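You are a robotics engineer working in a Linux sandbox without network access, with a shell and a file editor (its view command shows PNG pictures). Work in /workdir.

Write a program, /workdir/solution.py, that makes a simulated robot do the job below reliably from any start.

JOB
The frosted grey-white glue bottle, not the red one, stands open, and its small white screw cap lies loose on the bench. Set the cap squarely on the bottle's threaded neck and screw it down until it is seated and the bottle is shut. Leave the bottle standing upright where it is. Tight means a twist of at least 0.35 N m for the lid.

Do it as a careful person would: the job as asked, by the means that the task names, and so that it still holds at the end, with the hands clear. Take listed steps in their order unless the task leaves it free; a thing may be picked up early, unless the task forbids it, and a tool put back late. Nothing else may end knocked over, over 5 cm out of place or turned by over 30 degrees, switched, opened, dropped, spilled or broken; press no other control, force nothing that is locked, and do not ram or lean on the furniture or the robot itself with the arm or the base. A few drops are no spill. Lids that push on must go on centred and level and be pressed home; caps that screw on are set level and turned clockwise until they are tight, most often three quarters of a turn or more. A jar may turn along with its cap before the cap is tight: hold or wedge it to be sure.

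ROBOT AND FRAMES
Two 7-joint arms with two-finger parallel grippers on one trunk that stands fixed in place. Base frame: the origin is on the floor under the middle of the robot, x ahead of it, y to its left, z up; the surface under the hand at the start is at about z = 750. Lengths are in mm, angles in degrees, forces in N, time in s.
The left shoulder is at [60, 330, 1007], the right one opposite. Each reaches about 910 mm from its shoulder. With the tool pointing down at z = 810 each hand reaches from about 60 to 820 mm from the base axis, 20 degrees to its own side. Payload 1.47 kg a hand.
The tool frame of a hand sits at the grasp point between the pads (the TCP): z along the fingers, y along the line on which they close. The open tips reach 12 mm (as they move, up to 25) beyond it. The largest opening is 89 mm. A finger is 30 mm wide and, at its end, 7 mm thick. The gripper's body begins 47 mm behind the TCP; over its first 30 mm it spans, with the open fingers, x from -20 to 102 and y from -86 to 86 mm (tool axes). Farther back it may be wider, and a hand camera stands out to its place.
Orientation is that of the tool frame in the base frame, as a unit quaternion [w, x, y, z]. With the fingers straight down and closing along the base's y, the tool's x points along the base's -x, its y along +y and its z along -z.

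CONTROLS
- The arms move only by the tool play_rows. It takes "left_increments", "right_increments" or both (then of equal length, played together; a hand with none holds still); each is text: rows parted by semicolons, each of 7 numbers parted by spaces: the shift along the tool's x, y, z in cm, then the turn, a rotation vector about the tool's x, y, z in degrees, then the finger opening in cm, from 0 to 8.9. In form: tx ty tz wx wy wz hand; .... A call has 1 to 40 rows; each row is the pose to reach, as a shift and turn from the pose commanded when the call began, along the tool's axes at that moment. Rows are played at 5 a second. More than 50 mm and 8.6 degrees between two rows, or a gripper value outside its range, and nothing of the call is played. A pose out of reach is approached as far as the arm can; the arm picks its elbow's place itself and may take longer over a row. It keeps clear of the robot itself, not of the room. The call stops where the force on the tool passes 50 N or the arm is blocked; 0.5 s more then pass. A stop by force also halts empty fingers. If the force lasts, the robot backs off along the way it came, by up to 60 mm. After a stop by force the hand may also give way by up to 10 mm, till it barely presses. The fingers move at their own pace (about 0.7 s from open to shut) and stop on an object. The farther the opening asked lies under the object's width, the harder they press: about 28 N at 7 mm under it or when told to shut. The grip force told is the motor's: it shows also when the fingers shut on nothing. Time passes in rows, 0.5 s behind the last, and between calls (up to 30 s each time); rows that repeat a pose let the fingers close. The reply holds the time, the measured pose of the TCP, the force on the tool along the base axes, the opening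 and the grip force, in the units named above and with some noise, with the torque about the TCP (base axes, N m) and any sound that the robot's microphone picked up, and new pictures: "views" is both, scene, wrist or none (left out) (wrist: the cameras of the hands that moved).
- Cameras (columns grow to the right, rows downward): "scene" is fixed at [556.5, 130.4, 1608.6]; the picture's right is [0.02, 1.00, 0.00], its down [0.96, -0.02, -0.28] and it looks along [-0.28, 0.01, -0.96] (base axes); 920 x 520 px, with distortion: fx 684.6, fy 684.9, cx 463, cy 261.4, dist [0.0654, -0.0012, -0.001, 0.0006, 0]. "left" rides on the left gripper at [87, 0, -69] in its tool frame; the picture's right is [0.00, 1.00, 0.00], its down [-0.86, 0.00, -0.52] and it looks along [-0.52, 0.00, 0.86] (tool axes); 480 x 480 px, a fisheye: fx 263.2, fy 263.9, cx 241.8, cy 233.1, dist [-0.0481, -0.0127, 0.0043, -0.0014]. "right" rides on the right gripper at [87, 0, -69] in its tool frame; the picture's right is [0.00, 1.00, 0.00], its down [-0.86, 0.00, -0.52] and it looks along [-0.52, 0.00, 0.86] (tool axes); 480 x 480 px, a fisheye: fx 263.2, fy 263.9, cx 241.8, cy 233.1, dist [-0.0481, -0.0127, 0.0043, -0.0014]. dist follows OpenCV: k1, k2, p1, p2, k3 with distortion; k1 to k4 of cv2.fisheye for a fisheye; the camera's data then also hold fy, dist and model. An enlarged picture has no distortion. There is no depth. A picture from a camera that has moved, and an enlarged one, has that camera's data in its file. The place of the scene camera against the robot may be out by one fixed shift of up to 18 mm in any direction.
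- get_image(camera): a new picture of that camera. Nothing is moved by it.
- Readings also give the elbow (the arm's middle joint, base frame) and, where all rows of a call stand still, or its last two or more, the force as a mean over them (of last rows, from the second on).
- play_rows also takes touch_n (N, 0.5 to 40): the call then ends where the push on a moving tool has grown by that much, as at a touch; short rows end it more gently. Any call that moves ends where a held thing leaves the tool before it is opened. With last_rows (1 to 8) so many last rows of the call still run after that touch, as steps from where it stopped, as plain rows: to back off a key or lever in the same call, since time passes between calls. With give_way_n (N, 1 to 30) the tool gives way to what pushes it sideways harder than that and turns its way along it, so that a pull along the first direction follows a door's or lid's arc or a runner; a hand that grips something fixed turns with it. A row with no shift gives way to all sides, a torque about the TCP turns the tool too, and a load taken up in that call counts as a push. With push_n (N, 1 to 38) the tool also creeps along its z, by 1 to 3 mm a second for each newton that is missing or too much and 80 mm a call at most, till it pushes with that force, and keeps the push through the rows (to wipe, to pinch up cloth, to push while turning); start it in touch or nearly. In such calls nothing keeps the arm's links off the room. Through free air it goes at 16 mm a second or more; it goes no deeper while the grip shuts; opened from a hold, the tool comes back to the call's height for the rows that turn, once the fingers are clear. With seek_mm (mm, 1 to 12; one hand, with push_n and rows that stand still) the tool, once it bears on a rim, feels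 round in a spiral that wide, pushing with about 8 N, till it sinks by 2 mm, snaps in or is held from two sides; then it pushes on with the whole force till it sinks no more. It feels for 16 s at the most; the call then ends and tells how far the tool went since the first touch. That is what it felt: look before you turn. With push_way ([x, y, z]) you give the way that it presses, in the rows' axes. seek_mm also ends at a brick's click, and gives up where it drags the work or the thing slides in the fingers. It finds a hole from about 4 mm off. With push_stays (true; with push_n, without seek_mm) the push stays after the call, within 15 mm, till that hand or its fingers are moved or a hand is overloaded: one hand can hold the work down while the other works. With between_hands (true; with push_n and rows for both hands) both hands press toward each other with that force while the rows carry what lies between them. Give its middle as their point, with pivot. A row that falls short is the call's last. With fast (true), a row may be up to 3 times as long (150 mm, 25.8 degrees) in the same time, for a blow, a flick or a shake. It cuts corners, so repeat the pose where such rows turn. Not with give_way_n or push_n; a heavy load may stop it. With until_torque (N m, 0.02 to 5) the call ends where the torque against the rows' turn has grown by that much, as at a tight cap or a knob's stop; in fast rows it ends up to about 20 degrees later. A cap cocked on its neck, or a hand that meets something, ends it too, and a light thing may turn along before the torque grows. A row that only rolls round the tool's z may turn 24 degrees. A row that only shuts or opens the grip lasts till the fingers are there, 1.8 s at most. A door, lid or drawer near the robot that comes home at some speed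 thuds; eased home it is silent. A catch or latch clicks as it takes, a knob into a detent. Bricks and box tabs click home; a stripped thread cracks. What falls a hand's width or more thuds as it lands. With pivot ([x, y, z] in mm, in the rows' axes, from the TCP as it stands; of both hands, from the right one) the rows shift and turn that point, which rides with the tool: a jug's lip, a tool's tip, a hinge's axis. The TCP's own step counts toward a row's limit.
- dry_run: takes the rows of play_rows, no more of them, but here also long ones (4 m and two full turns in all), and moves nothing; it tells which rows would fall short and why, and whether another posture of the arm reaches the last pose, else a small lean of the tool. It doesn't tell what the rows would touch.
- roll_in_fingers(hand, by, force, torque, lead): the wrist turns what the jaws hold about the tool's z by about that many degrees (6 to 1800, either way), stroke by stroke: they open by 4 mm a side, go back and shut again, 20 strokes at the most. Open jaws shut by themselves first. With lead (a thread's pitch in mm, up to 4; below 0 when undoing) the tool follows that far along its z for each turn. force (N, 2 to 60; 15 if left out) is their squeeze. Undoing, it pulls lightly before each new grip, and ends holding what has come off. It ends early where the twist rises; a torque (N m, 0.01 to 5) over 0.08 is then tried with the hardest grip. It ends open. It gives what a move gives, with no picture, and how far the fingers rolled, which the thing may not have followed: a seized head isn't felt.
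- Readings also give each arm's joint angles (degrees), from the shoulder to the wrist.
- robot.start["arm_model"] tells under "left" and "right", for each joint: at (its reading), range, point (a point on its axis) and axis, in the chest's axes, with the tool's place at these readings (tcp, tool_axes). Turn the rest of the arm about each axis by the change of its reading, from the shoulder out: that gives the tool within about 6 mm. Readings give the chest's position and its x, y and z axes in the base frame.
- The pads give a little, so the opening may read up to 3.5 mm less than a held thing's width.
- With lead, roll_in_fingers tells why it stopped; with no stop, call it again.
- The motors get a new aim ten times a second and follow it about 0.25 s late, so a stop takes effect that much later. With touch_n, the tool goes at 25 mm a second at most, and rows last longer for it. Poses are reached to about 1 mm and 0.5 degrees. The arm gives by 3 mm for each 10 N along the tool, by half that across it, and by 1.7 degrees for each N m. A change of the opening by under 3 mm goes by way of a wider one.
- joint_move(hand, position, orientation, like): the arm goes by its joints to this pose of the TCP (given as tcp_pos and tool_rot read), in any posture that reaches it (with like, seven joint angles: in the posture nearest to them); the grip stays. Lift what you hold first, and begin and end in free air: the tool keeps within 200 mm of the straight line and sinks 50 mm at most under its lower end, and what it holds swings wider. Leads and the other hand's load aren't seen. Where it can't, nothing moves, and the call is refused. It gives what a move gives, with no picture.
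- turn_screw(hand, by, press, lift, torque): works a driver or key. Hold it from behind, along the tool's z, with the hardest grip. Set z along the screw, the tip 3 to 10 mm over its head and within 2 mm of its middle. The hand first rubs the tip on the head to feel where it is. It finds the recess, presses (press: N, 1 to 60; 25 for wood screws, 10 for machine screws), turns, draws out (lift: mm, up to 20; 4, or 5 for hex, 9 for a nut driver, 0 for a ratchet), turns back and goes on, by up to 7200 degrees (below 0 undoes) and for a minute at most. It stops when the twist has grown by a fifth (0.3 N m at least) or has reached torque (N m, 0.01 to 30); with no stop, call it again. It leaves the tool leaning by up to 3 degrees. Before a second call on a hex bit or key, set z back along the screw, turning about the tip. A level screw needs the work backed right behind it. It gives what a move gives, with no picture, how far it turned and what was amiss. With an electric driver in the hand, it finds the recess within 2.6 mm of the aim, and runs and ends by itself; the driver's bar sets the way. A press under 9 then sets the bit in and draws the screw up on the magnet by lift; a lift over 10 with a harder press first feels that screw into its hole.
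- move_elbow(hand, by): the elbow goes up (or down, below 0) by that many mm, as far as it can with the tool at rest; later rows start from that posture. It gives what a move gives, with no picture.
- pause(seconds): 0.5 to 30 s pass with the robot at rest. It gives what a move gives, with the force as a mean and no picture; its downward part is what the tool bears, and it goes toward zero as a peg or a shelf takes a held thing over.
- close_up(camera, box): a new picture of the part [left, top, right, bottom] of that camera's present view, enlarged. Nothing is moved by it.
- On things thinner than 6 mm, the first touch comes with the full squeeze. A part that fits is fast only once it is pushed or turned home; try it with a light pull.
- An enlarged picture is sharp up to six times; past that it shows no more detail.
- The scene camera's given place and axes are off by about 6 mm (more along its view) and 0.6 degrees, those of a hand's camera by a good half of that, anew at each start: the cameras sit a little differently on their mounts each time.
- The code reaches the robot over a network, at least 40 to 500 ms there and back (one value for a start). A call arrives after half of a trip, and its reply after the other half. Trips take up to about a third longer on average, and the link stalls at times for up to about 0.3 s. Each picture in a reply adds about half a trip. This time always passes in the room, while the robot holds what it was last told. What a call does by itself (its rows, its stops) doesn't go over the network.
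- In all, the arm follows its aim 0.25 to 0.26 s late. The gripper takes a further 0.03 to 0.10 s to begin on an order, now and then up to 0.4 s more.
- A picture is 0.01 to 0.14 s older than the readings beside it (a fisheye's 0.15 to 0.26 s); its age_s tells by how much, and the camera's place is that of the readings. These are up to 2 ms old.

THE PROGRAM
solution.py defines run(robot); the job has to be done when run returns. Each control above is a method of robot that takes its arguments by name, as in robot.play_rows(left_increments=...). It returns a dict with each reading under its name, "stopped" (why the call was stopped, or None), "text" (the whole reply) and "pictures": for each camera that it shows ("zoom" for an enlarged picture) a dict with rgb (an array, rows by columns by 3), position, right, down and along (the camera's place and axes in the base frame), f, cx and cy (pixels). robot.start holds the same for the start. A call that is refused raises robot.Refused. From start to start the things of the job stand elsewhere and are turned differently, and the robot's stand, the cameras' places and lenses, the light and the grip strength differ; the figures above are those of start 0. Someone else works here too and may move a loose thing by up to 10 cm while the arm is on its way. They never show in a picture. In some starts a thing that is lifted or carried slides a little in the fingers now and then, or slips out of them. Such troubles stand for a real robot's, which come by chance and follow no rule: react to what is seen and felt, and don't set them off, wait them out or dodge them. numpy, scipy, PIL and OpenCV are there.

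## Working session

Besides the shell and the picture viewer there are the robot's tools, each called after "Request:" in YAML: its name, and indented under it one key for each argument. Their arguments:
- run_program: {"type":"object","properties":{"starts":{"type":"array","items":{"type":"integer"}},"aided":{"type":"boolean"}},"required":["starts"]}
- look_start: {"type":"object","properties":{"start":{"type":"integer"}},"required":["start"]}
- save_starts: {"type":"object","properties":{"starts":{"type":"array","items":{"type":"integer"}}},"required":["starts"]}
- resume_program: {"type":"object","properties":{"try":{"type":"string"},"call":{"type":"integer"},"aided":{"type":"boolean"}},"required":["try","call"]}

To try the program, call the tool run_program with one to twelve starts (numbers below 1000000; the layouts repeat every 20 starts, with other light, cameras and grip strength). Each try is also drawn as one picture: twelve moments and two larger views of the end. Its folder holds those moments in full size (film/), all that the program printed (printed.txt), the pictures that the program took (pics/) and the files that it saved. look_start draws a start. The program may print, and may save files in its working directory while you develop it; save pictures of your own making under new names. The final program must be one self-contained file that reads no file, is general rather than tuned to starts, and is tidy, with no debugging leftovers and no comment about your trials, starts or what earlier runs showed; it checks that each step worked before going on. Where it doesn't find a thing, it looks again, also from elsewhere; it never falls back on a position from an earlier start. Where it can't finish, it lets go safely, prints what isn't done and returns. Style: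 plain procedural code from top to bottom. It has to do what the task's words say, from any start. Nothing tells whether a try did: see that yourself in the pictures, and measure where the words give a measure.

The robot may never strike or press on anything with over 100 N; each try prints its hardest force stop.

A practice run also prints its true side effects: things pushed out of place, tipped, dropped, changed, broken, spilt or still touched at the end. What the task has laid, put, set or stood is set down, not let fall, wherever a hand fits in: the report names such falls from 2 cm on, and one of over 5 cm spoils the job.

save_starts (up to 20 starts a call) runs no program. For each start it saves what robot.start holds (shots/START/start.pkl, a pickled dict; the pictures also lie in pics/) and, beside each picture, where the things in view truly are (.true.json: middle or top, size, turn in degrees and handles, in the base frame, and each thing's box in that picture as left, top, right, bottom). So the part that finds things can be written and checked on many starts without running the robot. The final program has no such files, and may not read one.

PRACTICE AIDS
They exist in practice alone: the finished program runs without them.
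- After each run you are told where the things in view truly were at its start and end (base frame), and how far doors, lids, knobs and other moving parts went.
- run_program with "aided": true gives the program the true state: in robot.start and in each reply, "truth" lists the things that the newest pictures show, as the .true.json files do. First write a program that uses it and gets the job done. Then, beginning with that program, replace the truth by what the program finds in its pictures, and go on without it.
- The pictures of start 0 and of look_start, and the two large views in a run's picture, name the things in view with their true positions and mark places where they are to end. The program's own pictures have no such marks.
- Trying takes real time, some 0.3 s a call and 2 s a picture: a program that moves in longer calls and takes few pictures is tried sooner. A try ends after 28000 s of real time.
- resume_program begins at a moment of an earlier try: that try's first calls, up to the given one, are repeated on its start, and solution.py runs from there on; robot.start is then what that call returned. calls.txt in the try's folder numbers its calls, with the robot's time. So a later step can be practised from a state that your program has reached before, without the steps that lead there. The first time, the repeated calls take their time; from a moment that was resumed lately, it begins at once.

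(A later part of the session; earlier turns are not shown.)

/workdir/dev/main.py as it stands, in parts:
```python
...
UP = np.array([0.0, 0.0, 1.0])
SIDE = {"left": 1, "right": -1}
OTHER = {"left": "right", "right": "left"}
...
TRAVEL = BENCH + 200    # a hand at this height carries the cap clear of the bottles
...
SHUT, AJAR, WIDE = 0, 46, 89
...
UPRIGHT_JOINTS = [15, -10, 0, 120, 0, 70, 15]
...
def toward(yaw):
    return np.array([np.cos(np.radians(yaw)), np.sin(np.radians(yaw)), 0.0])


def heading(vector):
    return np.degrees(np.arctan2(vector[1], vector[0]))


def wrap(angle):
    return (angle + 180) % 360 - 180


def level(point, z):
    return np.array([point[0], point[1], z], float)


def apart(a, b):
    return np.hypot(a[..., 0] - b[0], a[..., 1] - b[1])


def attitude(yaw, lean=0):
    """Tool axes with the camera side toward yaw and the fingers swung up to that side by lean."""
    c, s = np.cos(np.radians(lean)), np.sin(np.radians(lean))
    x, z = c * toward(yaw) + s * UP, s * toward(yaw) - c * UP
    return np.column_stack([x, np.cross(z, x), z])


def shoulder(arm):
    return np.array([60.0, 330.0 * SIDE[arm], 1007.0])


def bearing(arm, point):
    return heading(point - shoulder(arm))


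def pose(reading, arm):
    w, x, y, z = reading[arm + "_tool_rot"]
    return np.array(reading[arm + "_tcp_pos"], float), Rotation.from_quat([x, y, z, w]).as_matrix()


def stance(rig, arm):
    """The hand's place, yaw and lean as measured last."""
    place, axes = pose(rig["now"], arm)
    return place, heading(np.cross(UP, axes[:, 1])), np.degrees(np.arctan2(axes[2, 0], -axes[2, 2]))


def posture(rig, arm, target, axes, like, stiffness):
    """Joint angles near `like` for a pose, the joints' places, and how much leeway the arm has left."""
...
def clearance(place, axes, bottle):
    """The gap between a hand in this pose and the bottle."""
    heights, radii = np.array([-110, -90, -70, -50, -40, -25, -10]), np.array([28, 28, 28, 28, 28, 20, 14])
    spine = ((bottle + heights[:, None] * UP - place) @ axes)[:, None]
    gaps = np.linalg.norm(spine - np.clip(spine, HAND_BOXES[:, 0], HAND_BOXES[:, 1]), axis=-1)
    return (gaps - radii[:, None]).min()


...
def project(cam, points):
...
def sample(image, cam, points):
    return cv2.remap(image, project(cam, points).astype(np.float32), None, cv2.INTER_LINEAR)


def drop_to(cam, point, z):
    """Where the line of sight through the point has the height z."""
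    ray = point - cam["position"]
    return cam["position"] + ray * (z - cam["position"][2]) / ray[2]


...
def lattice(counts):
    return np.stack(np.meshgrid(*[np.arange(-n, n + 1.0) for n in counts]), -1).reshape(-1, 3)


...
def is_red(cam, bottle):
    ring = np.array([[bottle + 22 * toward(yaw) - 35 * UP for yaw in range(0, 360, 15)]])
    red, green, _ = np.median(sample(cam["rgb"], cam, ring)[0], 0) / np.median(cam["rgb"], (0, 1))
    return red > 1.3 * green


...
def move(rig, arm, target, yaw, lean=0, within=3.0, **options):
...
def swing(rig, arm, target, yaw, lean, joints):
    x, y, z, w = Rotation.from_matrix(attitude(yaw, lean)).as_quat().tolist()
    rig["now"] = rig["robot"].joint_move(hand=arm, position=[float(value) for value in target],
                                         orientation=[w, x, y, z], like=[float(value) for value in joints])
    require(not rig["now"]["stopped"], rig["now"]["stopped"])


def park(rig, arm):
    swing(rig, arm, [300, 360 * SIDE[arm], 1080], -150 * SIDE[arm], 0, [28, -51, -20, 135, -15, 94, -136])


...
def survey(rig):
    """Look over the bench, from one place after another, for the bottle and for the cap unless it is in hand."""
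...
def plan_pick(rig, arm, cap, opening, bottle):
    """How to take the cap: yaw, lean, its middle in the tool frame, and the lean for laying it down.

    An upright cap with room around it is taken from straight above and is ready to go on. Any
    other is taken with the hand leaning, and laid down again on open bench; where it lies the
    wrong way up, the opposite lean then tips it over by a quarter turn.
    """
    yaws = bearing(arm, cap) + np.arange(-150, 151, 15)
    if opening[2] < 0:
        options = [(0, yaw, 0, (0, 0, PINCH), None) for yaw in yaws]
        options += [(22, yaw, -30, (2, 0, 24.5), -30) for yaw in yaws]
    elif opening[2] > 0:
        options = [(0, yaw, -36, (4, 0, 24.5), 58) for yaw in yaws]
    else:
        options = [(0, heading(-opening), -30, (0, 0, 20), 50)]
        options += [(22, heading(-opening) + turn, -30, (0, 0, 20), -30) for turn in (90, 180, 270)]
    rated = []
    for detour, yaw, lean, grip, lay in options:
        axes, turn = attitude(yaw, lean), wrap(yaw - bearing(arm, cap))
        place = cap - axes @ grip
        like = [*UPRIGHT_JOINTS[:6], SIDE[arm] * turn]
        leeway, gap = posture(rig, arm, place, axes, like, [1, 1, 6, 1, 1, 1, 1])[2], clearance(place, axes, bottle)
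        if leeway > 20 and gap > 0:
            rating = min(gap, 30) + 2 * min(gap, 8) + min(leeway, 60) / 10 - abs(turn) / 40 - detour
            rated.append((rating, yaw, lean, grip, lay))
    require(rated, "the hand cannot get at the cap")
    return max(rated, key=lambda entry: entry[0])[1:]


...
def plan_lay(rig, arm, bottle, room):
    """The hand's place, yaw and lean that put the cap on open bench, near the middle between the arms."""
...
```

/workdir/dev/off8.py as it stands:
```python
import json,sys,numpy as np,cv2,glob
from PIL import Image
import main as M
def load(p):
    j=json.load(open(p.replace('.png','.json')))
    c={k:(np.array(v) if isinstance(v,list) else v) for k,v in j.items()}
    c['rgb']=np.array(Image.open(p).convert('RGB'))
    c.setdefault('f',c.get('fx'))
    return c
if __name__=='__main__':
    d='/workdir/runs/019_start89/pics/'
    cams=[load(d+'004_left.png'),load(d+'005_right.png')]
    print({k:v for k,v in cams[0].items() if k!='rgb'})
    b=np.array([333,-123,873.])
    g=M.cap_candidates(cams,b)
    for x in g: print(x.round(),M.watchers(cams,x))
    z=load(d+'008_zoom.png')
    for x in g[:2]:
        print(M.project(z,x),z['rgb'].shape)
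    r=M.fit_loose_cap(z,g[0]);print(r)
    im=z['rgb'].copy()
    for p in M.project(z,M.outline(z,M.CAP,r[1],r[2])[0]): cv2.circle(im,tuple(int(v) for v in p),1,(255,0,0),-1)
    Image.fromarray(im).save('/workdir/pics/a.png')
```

Request:
resume_program:
  try: "022_start119"
  call: 40

```text
start 119: the program ran to its end; ended at 144 s after 2 calls; force stops 0; side effects: none; picture: runs/023_start119/film.png
truly, at the start (base frame, mm): glue bottle middle [263.0, 72.0, 811.0], turned 170.0 degrees; lid middle [420.0, -70.0, 758.0], turned 90.0 degrees; lid middle [650.0, 150.0, 878.0], turned 46.0 degrees; glue remover bottle middle [650.0, 150.0, 816.0], turned 46.0 degrees; bag of spare wheels middle [592.0, 282.0, 754.0]; glue-stained reject hull middle [693.0, -34.0, 767.0], turned 152.0 degrees; frosted plastic cup middle [609.0, 383.0, 793.0], turned 90.0 degrees; domed cream lid middle [666.0, 291.0, 779.0], turned 90.0 degrees; hand cream pot middle [666.0, 291.0, 759.0], turned 90.0 degrees; tank hull middle [710.0, 5.0, 759.0], turned 151.0 degrees; hair tie middle [667.0, 294.0, 752.0]; dial middle [560.0, -510.0, 798.0], turned to 0.0 degrees (shut 0.0, open 355.0)
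truly, at the end (base frame, mm): glue bottle middle [263.0, 72.0, 811.0], turned 170.0 degrees; lid middle [420.0, -70.0, 758.0], turned 82.0 degrees; glue-stained reject hull middle [693.0, -34.0, 767.0], turned 152.0 degrees; tank hull middle [710.0, 5.0, 759.0], turned 151.0 degrees; lid middle [650.0, 150.0, 878.0], turned 46.0 degrees; glue remover bottle middle [650.0, 150.0, 816.0], turned 46.0 degrees; dial middle [560.0, -510.0, 798.0], turned to 0.0 degrees (shut 0.0, open 355.0); tank hull middle [859.0, -146.0, 759.0], turned 170.0 degrees; drying fan middle [396.0, -712.0, 949.0], turned 117.0 degrees; curing timer middle [560.0, -510.0, 767.0], turned 100.0 degrees
truly, parts that move: dial turns from 0 (shut) to 355 (open) degrees: 0 at the start, 0 to 0 on the way, 0 at the end
 -119.8,  949.7]), np.float64(48.518145886585245), np.float64(0.010306437952070339)) [54.7, 30.0, -10.7, 79.5, 5.6, 70.7, 92.1]
780.1720573713561 (array([ 57.90247825,  71.49296574,  -0.53142763,  37.64530051,
       -25.91086872,  95.68828115, -45.71039108]), np.float64(118.18260700445131))
820.1720573713561 (array([ 58.08504979,  68.90745186,  -0.55168185,  36.01290036,
       -26.08724713,  99.54077183, -47.4470961 ]), np.float64(117.03870107709682))
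950 (array([ 59.69879072,  72.21552359,  -5.59035743,  10.035944  ,
       -24.62695947, 118.88209948, -58.17445156]), np.float64(-171.37126374066844))
[ 484.82927427 -131.70496942  950.        ] t: 142.4
left_tcp_pos: [482.6, -125.0, 949.4]
left_tool_rot: [-0.034, 0.961, -0.231, -0.146]
left_ft_force: [0.3, 0.2, 0.0]
left_wrist_torque: [0.01, 0.0, -0.03]
left_finger_gap: 45.9
left_finger_force: 0.0
left_joint angles: [44.2, 63.7, 3.0, 19.7, 3.2, 112.9, 19.8]
left_elbow: [262.3, 130.7, 1088.3]
left hand out of reach, approached as far as the arm can: row 16 (row 16: the arm is stretched; short by 1.0 mm and 6.0 degrees)
right_tcp_pos: [299.7, -360.0, 1080.1]
right_tool_rot: [0.0, 0.26, 0.966, -0.002]
right_ft_force: [0.3, 0.0, -0.2]
right_wrist_torque: [0.06, 0.0, 0.01]
right_finger_gap: 89.0
right_finger_force: 0.0
right_joint angles: [27.8, -51.0, -20.0, 135.3, -15.7, 93.9, -136.0]
right_elbow: [-109.1, -436.5, 1231.1]
left joints allow a turn about the tool's z of: [200.0, -160.0]
chest position: [0.1, 0.1, 1007.0]
chest axes: [[1.0, 0.0, 0.0], [0.0, 1.0, 0.0], [0.0, 0.0, 1.0]
[ 484.82927427 -131.70496942  950.        ] t: 143.9
left_tcp_pos: [481.3, -123.9, 948.1]
left_tool_rot: [-0.038, 0.958, -0.243, -0.148]
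left_ft_force: [-0.3, 0.2, 0.3]
left_wrist_torque: [0.01, -0.02, 0.02]
left_finger_gap: 45.9
left_finger_force: 0.1
left_joint angles: [44.1, 61.2, 4.0, 24.5, 1.9, 111.1, 18.6]
left_elbow: [259.4, 130.7, 1102.4]
left hand out of reach, approached as far as the arm can: row 3 (row 3: the arm is stretched; short by 3.0 mm and 5.0 degrees)
right_tcp_pos: [299.8, -360.0, 1080.1]
right_tool_rot: [0.0, 0.26, 0.966, -0.003]
right_ft_force: [-0.4, 0.7, -0.2]
right_wrist_torque: [0.0, 0.0, -0.03]
right_finger_gap: 89.0
right_finger_force: 0.0
right_joint angles: [27.8, -51.0, -20.0, 135.3, -15.7, 93.9, -136.0]
right_elbow: [-109.1, -436.5, 1231.1]
left joints allow a turn about the tool's z of: [200.0, -160.0]
chest position: [0.1, 0.1, 1007.0]
chest axes: [[1.0, 0.0, 0.0], [0.0, 1.0, 0.0], [0.0, 0.0, 1.0
```

View /workdir/pics/a.png

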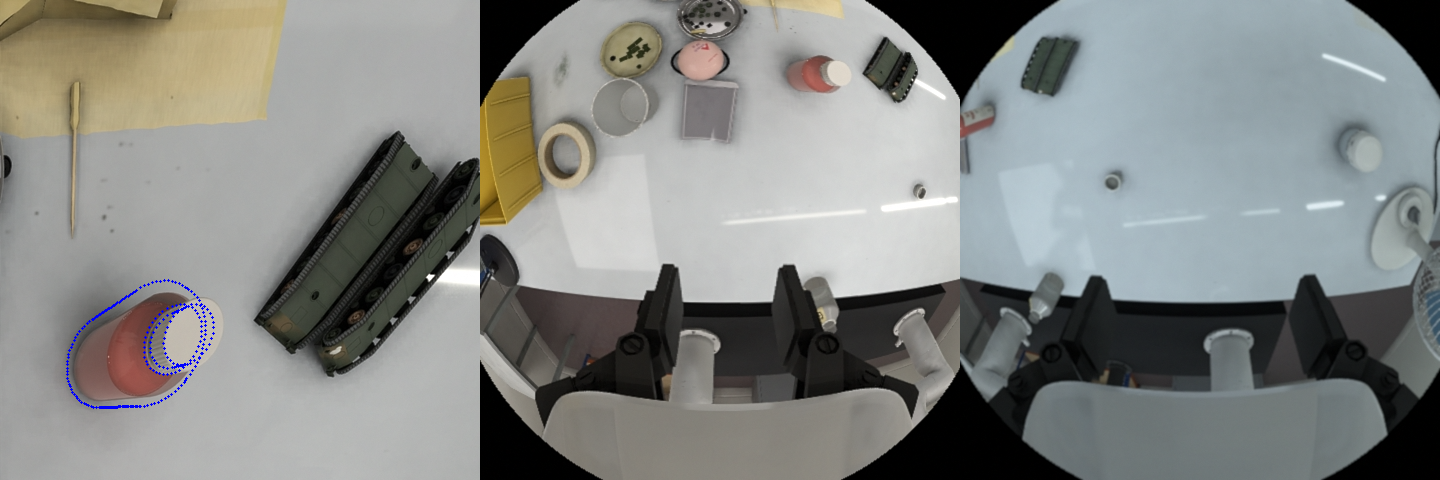

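```bash
cd /workdir/dev; grep -h find_bottle ../runs/01[3-9]*/trace.txt ../runs/020*/trace.txt | sed -E 's/.*sc\(([^)]*)\).*/\1/' | tr ',' '\n' | sort -n | awk '{a[NR]=$1} END{print NR; for(i=1;i<=14;i++) printf "%s ",a[i]; print "...",a[int(NR/2)]}'
cat > off14.py <<'EOF'
import pickle,glob,numpy as np,main as M
from off8 import load
np.set_printoptions(suppress=True)
rng=np.random.default_rng(0)
def old(cam,b):
    ring = np.array([[b + 22 * M.toward(yaw) - 35 * M.UP for yaw in range(0, 360, 15)]])
    r,g,_=np.median(M.sample(cam["rgb"], cam, ring)[0], 0) / np.median(cam["rgb"], (0, 1));return r/g
def new(cam,b,q=75):
    body=b-70*M.UP+M.lattice((3,3,3))[None]*[7,7,12]
    c=M.sample(cam['rgb'],cam,body)[0]/np.median(cam['rgb'],(0,1))
    return np.percentile(c[:,0]/(c[:,1]+.05),q)
G,R=[],[]
for f in sorted(glob.glob('../runs/021_*/cands.pkl')):
    out=pickle.load(open(f,'rb'))
    tr={t['name']:np.array(t['centre'],float) for o in out for t in o['truth']}
    for o in out:
        for cam in o['cams']:
            for name,L in(('glue bottle',G),('glue remover bottle',R)):
                if name not in tr: continue
                b=M.level(tr[name],M.MOUTH)
                if M.apart(b,cam['position'])>400 or np.linalg.norm(M.project(cam,b)-240)>235: continue
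                for _ in range(6):
                    p=b+rng.normal(0,5,3)
                    L.append((old(cam,p),new(cam,p,50),new(cam,p,75),new(cam,p,85)))
for L in G,R: print(len(L),'\n',np.percentile(L,[0,2,50,98,100],axis=0).round(2))
z=load('../runs/022_start119/pics/069_zoom.png');p=np.array([647.5,149.6,890.7]);print(old(z,p),[new(z,p,q) for q in(50,75,85)],[new(z,M.drop_to(z,p,M.MOUTH),q) for q in(50,75,85)])
Z=[]
for f in sorted(glob.glob('../runs/0[12]*/log.pkl')):
    if int(f.split('/')[2][:3])<13: continue
    for e in pickle.load(open(f,'rb')):
        z=e[2]['pictures'].get('zoom')
        if z is None or z['position'][2]<1100: continue
        for sh,p,ax,s,g in z.get('fits',[])[:1]:
            if len(sh)==2 and s>0.4: Z.append((s,old(z,p),new(z,p,50),new(z,p,75),new(z,p,85)))
print(len(Z),np.percentile(Z,[0,2,50,98,100],axis=0).round(2))
EOF
python3 off14.py
```

```text
115
0.11 0.11 0.12 0.12 0.12 0.13 0.13 0.13 0.13 0.14 0.14 0.14 0.14 0.27 ... 0.76
168 
 [[0.94 0.89 0.9  0.91]
 [0.94 0.9  0.91 0.91]
 [0.99 0.95 0.96 0.97]
 [1.04 0.97 1.01 1.02]
 [1.05 0.97 1.01 1.02]]
24 
 [[0.94 0.97 1.25 1.48]
 [0.95 0.99 1.31 1.48]
 [1.13 1.11 1.45 1.5 ]
 [1.55 1.21 1.48 1.52]
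 [1.57 1.21 1.49 1.52]]
1.224151234567901 [np.float64(1.2093290383799036), np.float64(1.5430490790223925), np.float64(1.597187358342018)] [np.float64(1.2701420579059992), np.float64(1.5540460052166205), np.float64(1.6008652534422367)]
96 [[0.44 0.99 0.94 0.95 0.96]
 [0.64 1.   0.95 0.96 0.96]
 [0.78 1.03 0.96 0.97 0.98]
 [0.87 1.04 0.98 1.02 1.04]
 [0.88 1.05 1.   1.02 1.08]]
```

```bash
cd /workdir/dev; python3 - <<'EOF'
s=open('main.py').read()
def rep(a,b):
    global s
    assert s.count(a)==1,a
    s=s.replace(a,b)
rep('''    ring = np.array([[bottle + 22 * toward(yaw) - 35 * UP for yaw in range(0, 360, 15)]])
    red, green, _ = np.median(sample(cam["rgb"], cam, ring)[0], 0) / np.median(cam["rgb"], (0, 1))
    return red > 1.3 * green
''','''    body = bottle - 70 * UP + lattice((3, 3, 3))[None] * [7, 7, 12]
    red, green, _ = (sample(cam["rgb"], cam, body)[0] / np.median(cam["rgb"], (0, 1))).T
    return np.mean(red > 1.2 * green + 0.05) > 0.15
''')
rep('''        like = [*UPRIGHT_JOINTS[:6], SIDE[arm] * turn]
        leeway, gap = posture(rig, arm, place, axes, like, [1, 1, 6, 1, 1, 1, 1])[2], clearance(place, axes, bottle)
''','''        like, gap = [*UPRIGHT_JOINTS[:6], SIDE[arm] * turn], clearance(place, axes, bottle)
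        leeway = min(posture(rig, arm, level(place, z), axes, like, [1, 1, 6, 1, 1, 1, 1])[2] for z in (place[2], TRAVEL))
''')
open('main.py','w').write(s)
EOF
ls ../shots | head -3; cat > off15.py <<'EOF'
import pickle,glob,numpy as np,main as M,types,time
st=pickle.load(open(sorted(glob.glob('../shots/*/start.pkl'))[0],'rb'))
rig={'robot':types.SimpleNamespace(start=st),'now':st}
b=np.array([300,500,873.])
t=time.time()
for name,op in (('up',-M.UP),('down',M.UP),('side-out',0),('side-in',180),('side90',90),('side270',270)):
    row=[]
    for d in (250,300,350,450,550,600,625,650,675,700,750):
        cap=M.level(M.shoulder('left')+d*M.toward(-40),758)
        o=op if isinstance(op,np.ndarray) else M.toward(-40+op)
        try:
            yaw,lean,grip,lay=M.plan_pick(rig,'left',cap,o,b);row.append(f'{d}:{M.wrap(yaw+40):.0f}/{lay}')
        except RuntimeError: row.append(f'{d}:X')
    print(name,*row)
print(time.time()-t)
EOF
python3 off15.py
```

```text
0
1
10
up 250:0/None 300:0/None 350:0/None 450:0/None 550:0/None 600:0/None 625:0/None 650:0/None 675:0/None 700:0/None 750:-120/-30
down 250:0/58 300:0/58 350:0/58 450:0/58 550:-30/58 600:-60/58 625:-75/58 650:-75/58 675:-90/58 700:-105/58 750:-120/58
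side-out 250:0/-30 300:0/-30 350:0/-30 450:0/-30 550:0/-30 600:-90/-30 625:-90/-30 650:-90/-30 675:-90/-30 700:X 750:X
side-in 250:0/50 300:0/50 350:0/50 450:0/50 550:0/50 600:90/-30 625:90/-30 650:90/-30 675:90/-30 700:X 750:X
side90 250:-90/50 300:-90/50 350:-90/50 450:-90/50 550:-90/50 600:-90/50 625:-90/50 650:-90/50 675:-90/50 700:X 750:X
side270 250:90/50 300:90/50 350:90/50 450:90/50 550:90/50 600:90/50 625:90/50 650:90/50 675:90/50 700:X 750:X
25.440807342529297
```

```bash
cd /workdir/dev; cat > t_dry.py <<'EOF'

def rows_through(rig,arm,ways):
    place,yaw,lean=stance(rig,arm);axes=pose(rig['now'],arm)[1]
    pts=np.array([[*place,yaw,lean]]+[[*p,y,l] for p,y,l in ways])
    for e in pts: e[3]=bearing(arm,e[:3])+wrap(e[3]-bearing(arm,e[:3]))
    rows=[];seg=[]
    for k,(a,b) in enumerate(zip(pts[:-1],pts[1:])):
        n=max(3,int(np.ceil(np.linalg.norm((b-a)[3:])/25)))
        for i in range(1,n+1):
            p=a+(b-a)*i/n
            rows.append([*((p[:3]-place)@axes/10),*Rotation.from_matrix(axes.T@attitude(*p[3:])).as_rotvec(degrees=True),4.6]);seg.append(k)
    return '; '.join(' '.join(f'{v:.3f}' for v in r) for r in rows[:40]),seg
def run(robot):
    import re
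    rig = {"robot": robot, "now": robot.start, "gap": dict.fromkeys(SIDE, WIDE), "load": dict.fromkeys(SIDE), "setbacks": 0}
    bottle,cap,room=survey(rig)
    out=open('dry.txt','w');bad=tot=none=0
    for arm in SIDE:
        s=SIDE[arm]
        for a in SIDE: swing(rig,a,[420,230*SIDE[a],1060],0,0,UPRIGHT_JOINTS)
        park(rig,OTHER[arm])
        for x,y in [(300,330),(280,200),(280,50),(300,-100),(330,-250),(430,-200),(488,-121),(560,-100),(600,-50),(630,50),(650,150),(640,330),(500,300),(450,100),(400,-50)]:
            cap=np.array([x,y*s,758.])
            if apart(cap,bottle)<50: continue
            for j,op in enumerate([-UP,UP]+[toward(bearing(arm,cap)+a) for a in (0,50,120,180,230,300)]):
                mid=bearing(arm,cap);yw=heading(bottle-cap)+90 if op[2] else heading(op)
                try:
                    move(rig,arm,level(cap,TRAVEL),mid+np.clip((yw-mid)%180,35,145))
                    yaw,lean,grip,lay=plan_pick(rig,arm,cap,op,bottle)
                except RuntimeError as e:
                    none+=1;print(arm,x,y,j,'NO PLAN',e,file=out);continue
                place=cap-attitude(yaw,lean)@grip
                ways=[(level(place,TRAVEL),yaw,lean),(place,yaw,lean),(level(place,TRAVEL),yaw,lean)]
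                rig['load'][arm]={'grip':grip,'lay':lay}
                try:
                    p,y2,l2=plan_lay(rig,arm,bottle,room);ways+=[(level(p,TRAVEL),y2,l2),(p,y2,l2)]
                except RuntimeError as e: print(arm,x,y,j,'NO LAY',file=out)
                rig['load'][arm]=None
                text,seg=rows_through(rig,arm,ways)
                try: r=robot.dry_run(**{arm+'_increments':text})['text']
                except robot.Refused as e: r='refused short '+str(e)
                tot+=1
                if tot==1: print(r[:300])
                if 'short' in r and 'no row' not in r:
                    bad+=1;print(arm,x,y,j,int(apart(cap,shoulder(arm))),f'turn {wrap(yaw-mid):.0f} lean {lean} lay {lay}',''.join(map(str,seg)),r.replace('\n',' | ')[:330],file=out)
    print(tot,bad,none)
EOF
cat main.py t_dry.py > ../solution.py
```

```text
(no output)
```

Request:
run_program:
  starts: [119]
  aided: true

```text
start 119: the program ran to its end; ended at 971 s after 493 calls; force stops 0; side effects: none; picture: runs/024_start119/film.png
truly, at the start (base frame, mm): glue bottle middle [263.0, 72.0, 811.0], turned 170.0 degrees; lid middle [420.0, -70.0, 758.0], turned 90.0 degrees; lid middle [650.0, 150.0, 878.0], turned 46.0 degrees; glue remover bottle middle [650.0, 150.0, 816.0], turned 46.0 degrees; bag of spare wheels middle [592.0, 282.0, 754.0]; glue-stained reject hull middle [693.0, -34.0, 767.0], turned 152.0 degrees; frosted plastic cup middle [609.0, 383.0, 793.0], turned 90.0 degrees; domed cream lid middle [666.0, 291.0, 779.0], turned 90.0 degrees; hand cream pot middle [666.0, 291.0, 759.0], turned 90.0 degrees; tank hull middle [710.0, 5.0, 759.0], turned 151.0 degrees; hair tie middle [667.0, 294.0, 752.0];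 dial middle [560.0, -510.0, 798.0], turned to 0.0 degrees (shut 0.0, open 355.0)
truly, at the end (base frame, mm): glue bottle middle [263.0, 72.0, 811.0], turned 170.0 degrees; lid middle [420.0, -70.0, 758.0], turned 90.0 degrees; lid middle [650.0, 150.0, 878.0], turned 46.0 degrees; glue remover bottle middle [650.0, 150.0, 816.0], turned 46.0 degrees; glue-stained reject hull middle [693.0, -34.0, 767.0], turned 152.0 degrees; bag of spare wheels middle [592.0, 282.0, 754.0]; tank hull middle [710.0, 5.0, 759.0], turned 151.0 degrees; domed cream lid middle [666.0, 291.0, 779.0], turned 90.0 degrees; hand cream pot middle [666.0, 291.0, 759.0], turned 90.0 degrees; hair tie middle [667.0, 294.0, 752.0]; frosted plastic cup middle [609.0, 383.0, 793.0], turned 90.0 degrees; masking tape middle [545.0, 520.0, 762.0], turned 90.0 degrees; spare wheel middle [727.0, 256.0, 753.0], turned 90.0 degrees; taped toothpick middle [751.0, 189.0, 752.0], turned -173.0 degrees; spare wheel middle [751.0, 232.0, 751.0], turned 90.0 degrees; rolled tape stub middle [715.0, 296.0, 754.0], turned 93.0 degrees
truly, parts that move: dial turns from 0 (shut) to 355 (open) degrees: 0 at the start, 0 to 0 on the way, 0 at the end; drying fan vanes turns from 0 (shut) to 180 (open) degrees: 0 at the start, 0 to 0 on the way, 0 at the end; drying fan speed dial turns from 0 (shut) to 120 (open) degrees: 0 at the start, 0 to 0 on the way, 0 at the end
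left hand would fall short: row 14, 15, 16, 17, 18, 19, 20 (row 14: the arm would meet the robot's body; short by 29.0 mm and 112.0 degrees; another posture of the arm reaches the last pose)
211 75 21
```

```bash
cd /workdir; sed -E 's/(left|right) hand would fall short: //; s/; another posture.*//; s/the arm //g; s/ degrees//; s/row ([0-9]+)(, [0-9]+)* \(row [0-9]+:/r\1 (/' runs/024_start119/dry.txt | python3 -c "
import sys,re
for l in sys.stdin:
    m=re.search(r' ([0-4]{8,}) r(\d+) ',l)
    if m: l=l.replace(m.group(0),' SEG'+m.group(1)[int(m.group(2))-1]+' ')
    print(l.strip()[:120])
"
```

```text
left 300 330 0 240 turn 0 lean -30 lay -30 SEG3 ( would meet the robot's body; short by 29.0 mm and 112.0
left 300 330 4 240 turn -60 lean -30 lay 50 SEG0 ( would meet the robot's body; short by 0.0 mm and 83.0
left 300 330 7 240 turn 30 lean -30 lay -30 SEG3 ( would meet the robot's body; short by 20.0 mm and 112.0
left 280 200 4 255 turn 30 lean -30 lay -30 SEG3 ( would meet the robot's body; short by 19.0 mm and 105.0
left 300 -100 4 492 turn -60 lean -30 lay 50 SEG0 ( would meet the robot's body; short by 0.0 mm and 101.0
left 330 -250 0 NO PLAN the left hand does not reach its place
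left 330 -250 1 NO PLAN the left hand does not reach its place
left 330 -250 2 NO PLAN the left hand does not reach its place
left 330 -250 3 NO PLAN the left hand does not reach its place
left 330 -250 4 NO PLAN the left hand does not reach its place
left 330 -250 5 NO PLAN the left hand does not reach its place
left 330 -250 6 NO PLAN the left hand does not reach its place
left 330 -250 7 NO PLAN the left hand does not reach its place
left 430 -200 1 646 turn -75 lean -36 lay 58 SEG0 ( is stretched; short by 1.0 mm and 15.0
left 430 -200 2 646 turn -90 lean -30 lay -30 SEG0 ( is stretched; short by 1.0 mm and 18.0
left 430 -200 3 646 turn -130 lean -30 lay 50 SEG0 ( would meet the other arm; short by 1.0 mm and 15.0
left 430 -200 4 646 turn 120 lean -30 lay -30 SEG3 ( is stretched; short by 9.0 mm and 16.0
left 430 -200 5 646 turn 90 lean -30 lay -30 SEG3 ( is stretched; short by 9.0 mm and 14.0
left 430 -200 6 646 turn -130 lean -30 lay -30 SEG0 ( would meet the other arm; short by 1.0 mm and 14.0
left 488 -121 1 621 turn -75 lean -36 lay 58 SEG0 ( is stretched; short by 2.0 mm and 7.0
left 488 -121 3 621 turn -130 lean -30 lay 50 SEG0 ( joint 7 at its end (1 is at the shoulder); short by 1.0 mm and 17.0
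left 488 -121 4 621 turn -60 lean -30 lay 50 SEG0 ( is stretched; short by 1.0 mm and 14.0
left 488 -121 5 621 turn 90 lean -30 lay -30 SEG3 ( is stretched; short by 10.0 mm and 16.0
left 560 -100 1 659 turn -90 lean -36 lay 58 SEG0 ( is stretched; short by 1.0 mm and 15.0
left 560 -100 2 659 turn -90 lean -30 lay -30 SEG0 ( is stretched; short by 2.0 mm and 10.0
left 560 -100 3 659 turn -130 lean -30 lay 50 SEG0 ( is stretched; short by 2.0 mm and 16.0
left 560 -100 4 659 turn 120 lean -30 lay -30 SEG3 ( is stretched; short by 5.0 mm and 7.0
left 560 -100 5 659 turn 90 lean -30 lay -30 SEG3 ( is stretched; short by 23.0 mm and 23.0
left 560 -100 6 659 turn -130 lean -30 lay -30 SEG0 ( is stretched; short by 2.0 mm and 16.0
left 600 -50 1 660 turn -90 lean -36 lay 58 SEG0 ( is stretched; short by 1.0 mm and 13.0
left 600 -50 2 660 turn -90 lean -30 lay -30 SEG0 ( is stretched; short by 1.0 mm and 10.0
left 600 -50 3 660 turn -130 lean -30 lay 50 SEG0 ( is stretched; short by 1.0 mm and 18.0
left 600 -50 4 660 turn 120 lean -30 lay -30 SEG3 ( is stretched; short by 5.0 mm and 5.0
left 600 -50 5 660 turn 90 lean -30 lay -30 SEG3 ( is stretched; short by 19.0 mm and 14.0
left 600 -50 6 660 turn -130 lean -30 lay -30 SEG0 ( is stretched; short by 1.0 mm and 16.0
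left 630 50 1 635 turn -75 lean -36 lay 58 SEG0 ( is stretched; short by 2.0 mm and 14.0
left 630 50 2 635 turn -90 lean -30 lay -30 SEG0 ( is stretched; short by 2.0 mm and 11.0
left 630 50 4 635 turn 120 lean -30 lay -30 SEG3 ( would meet the robot's body; short by 9.0 mm and 94.0
left 630 50 6 635 turn -130 lean -30 lay -30 SEG0 ( joint 7 at its end (1 is at the shoulder); short by 1.0 mm and 18.0
left 650 150 1 616 turn -75 lean -36 lay 58 SEG0 ( is stretched; short by 2.0 mm and 24.0
left 650 150 3 616 turn -130 lean -30 lay 50 SEG0 ( joint 7 at its end (1 is at the shoulder); short by 1.0 mm and 17.0
left 650 150 4 616 turn -60 lean -30 lay 50 SEG0 ( is stretched; short by 2.0 mm and 11.0
left 650 150 6 616 turn -130 lean -30 lay -30 SEG0 ( joint 7 at its end (1 is at the shoulder); short by 1.0 mm and 17.0
left 640 330 1 580 turn -60 lean -36 lay 58 SEG0 ( is stretched; short by 2.0 mm and 12.0
left 640 330 3 580 turn -130 lean -30 lay 50 SEG0 ( joint 7 at its end (1 is at the shoulder); short by 0.0 mm and 15.0
left 500 300 0 441 turn 0 lean 0 lay None SEG3 ( joint 7 at its end (1 is at the shoulder); short by 52.0 mm and 130.0
left 500 300 3 441 turn -130 lean -30 lay 50 SEG0 ( joint 2, 7 at its end (1 is at the shoulder); short by 2.0 mm and 9.
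left 450 100 2 452 turn 0 lean -30 lay -30 SEG3 ( joint 2, 7 at its end (1 is at the shoulder); short by 17.0 mm and 99.
left 450 100 3 452 turn -130 lean -30 lay 50 SEG0 ( would meet the robot's body; short by 0.0 mm and 13.0
right 300 330 4 240 turn -60 lean -30 lay 50 SEG0 ( joint 2, 7 at its end (1 is at the shoulder); short by 2.0 mm and 73
right 280 200 4 255 turn -60 lean -30 lay 50 SEG0 ( joint 2, 7 at its end (1 is at the shoulder); short by 2.0 mm and 72
right 280 50 0 356 turn -120 lean 0 lay None SEG0 ( joint 1, 2, 7 at its end (1 is at the shoulder); short by 2.0 mm and
right 280 50 1 356 turn -60 lean -36 lay 58 SEG0 ( joint 2, 7 at its end (1 is at the shoulder); short by 1.0 mm and 72.
right 280 50 4 356 turn -60 lean -30 lay 50 SEG0 ( joint 2, 7 at its end (1 is at the shoulder); short by 2.0 mm and 71.
right 300 -100 4 NO PLAN the hand cannot get at the cap
right 300 -100 7 NO PLAN the hand cannot get at the cap
right 330 -250 0 NO PLAN the right hand does not reach its place
right 330 -250 1 NO PLAN the right hand does not reach its place
right 330 -250 2 NO PLAN the right hand does not reach its place
right 330 -250 3 NO PLAN the right hand does not reach its place
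right 330 -250 4 NO PLAN the right hand does not reach its place
right 330 -250 5 NO PLAN the right hand does not reach its place
right 330 -250 6 NO PLAN the right hand does not reach its place
right 330 -250 7 NO PLAN the right hand does not reach its place
right 430 -200 0 NO PLAN the right hand does not reach its place
right 430 -200 1 NO PLAN the right hand does not reach its place
right 430 -200 2 NO PLAN the right hand does not reach its place
right 430 -200 4 646 turn 120 lean -30 lay -30 SEG3 ( joint 2, 7 at its end (1 is at the shoulder); short by 9.0 mm and 
right 430 -200 5 646 turn 90 lean -30 lay -30 SEG0 ( would meet the other arm; short by 4.0 mm and 22.0
right 430 -200 6 646 turn -130 lean -30 lay -30 SEG0 ( joint 7 at its end (1 is at the shoulder); short by 1.0 mm and 19
right 488 -121 1 621 turn -75 lean -36 lay 58 SEG0 ( is stretched; short by 2.0 mm and 7.0
right 488 -121 4 621 turn -60 lean -30 lay 50 SEG0 ( is stretched; short by 2.0 mm and 14.0
right 488 -121 5 621 turn 90 lean -30 lay -30 SEG3 ( joint 2, 7 at its end (1 is at the shoulder); short by 9.0 mm and 8
right 488 -121 6 621 turn -130 lean -30 lay -30 SEG0 ( joint 7 at its end (1 is at the shoulder); short by 1.0 mm and 17
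right 560 -100 1 659 turn -90 lean -36 lay 58 SEG0 ( is stretched; short by 1.0 mm and 6.0
right 560 -100 2 659 turn -90 lean -30 lay -30 SEG0 ( is stretched; short by 1.0 mm and 7.0
right 560 -100 3 659 turn -130 lean -30 lay 50 SEG0 ( is stretched; short by 2.0 mm and 16.0
right 560 -100 4 659 turn 120 lean -30 lay -30 SEG3 ( joint 2, 7 at its end (1 is at the shoulder); short by 6.0 mm and 
right 560 -100 5 659 turn 90 lean -30 lay -30 SEG3 ( joint 2, 7 at its end (1 is at the shoulder); short by 9.0 mm and 8
right 560 -100 6 659 turn -130 lean -30 lay -30 SEG0 ( is stretched; short by 1.0 mm and 16.0
right 600 -50 1 660 turn -90 lean -36 lay 58 SEG0 ( is stretched; short by 1.0 mm and 13.0
right 600 -50 2 660 turn -90 lean -30 lay -30 SEG0 ( is stretched; short by 2.0 mm and 8.0
right 600 -50 3 660 turn -130 lean -30 lay 50 SEG0 ( is stretched; short by 2.0 mm and 16.0
right 600 -50 4 660 turn 120 lean -30 lay -30 SEG3 ( joint 2, 7 at its end (1 is at the shoulder); short by 6.0 mm and 6
right 600 -50 6 660 turn -130 lean -30 lay -30 SEG0 ( is stretched; short by 2.0 mm and 16.0
right 630 50 1 635 turn -75 lean -36 lay 58 SEG0 ( is stretched; short by 2.0 mm and 17.0
right 630 50 2 635 turn -90 lean -30 lay -30 SEG0 ( is stretched; short by 3.0 mm and 18.0
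right 630 50 3 635 turn -130 lean -30 lay 50 SEG0 ( joint 7 at its end (1 is at the shoulder); short by 1.0 mm and 19.0
right 630 50 5 635 turn 90 lean -30 lay -30 SEG3 ( joint 2, 7 at its end (1 is at the shoulder); short by 7.0 mm and 64.
right 630 50 6 635 turn -130 lean -30 lay -30 SEG0 ( joint 7 at its end (1 is at the shoulder); short by 1.0 mm and 18.0
right 650 150 1 616 turn -75 lean -36 lay 58 SEG0 ( is stretched; short by 3.0 mm and 10.0
right 650 150 4 616 turn -60 lean -30 lay 50 SEG0 ( is stretched; short by 2.0 mm and 8.0
right 650 150 5 616 turn 90 lean -30 lay -30 SEG3 ( joint 2, 7 at its end (1 is at the shoulder); short by 8.0 mm and 64
right 450 100 3 452 turn -130 lean -30 lay 50 SEG0 ( joint 2, 7 at its end (1 is at the shoulder); short by 2.0 mm and 9
right 400 -50 3 509 turn -130 lean -30 lay 50 SEG0 ( joint 7 at its end (1 is at the shoulder); short by 0.0 mm and 12.0
right 400 -50 7 509 turn 30 lean -30 lay -30 SEG3 ( joint 2, 7 at its end (1 is at the shoulder); short by 7.0 mm and 62
```

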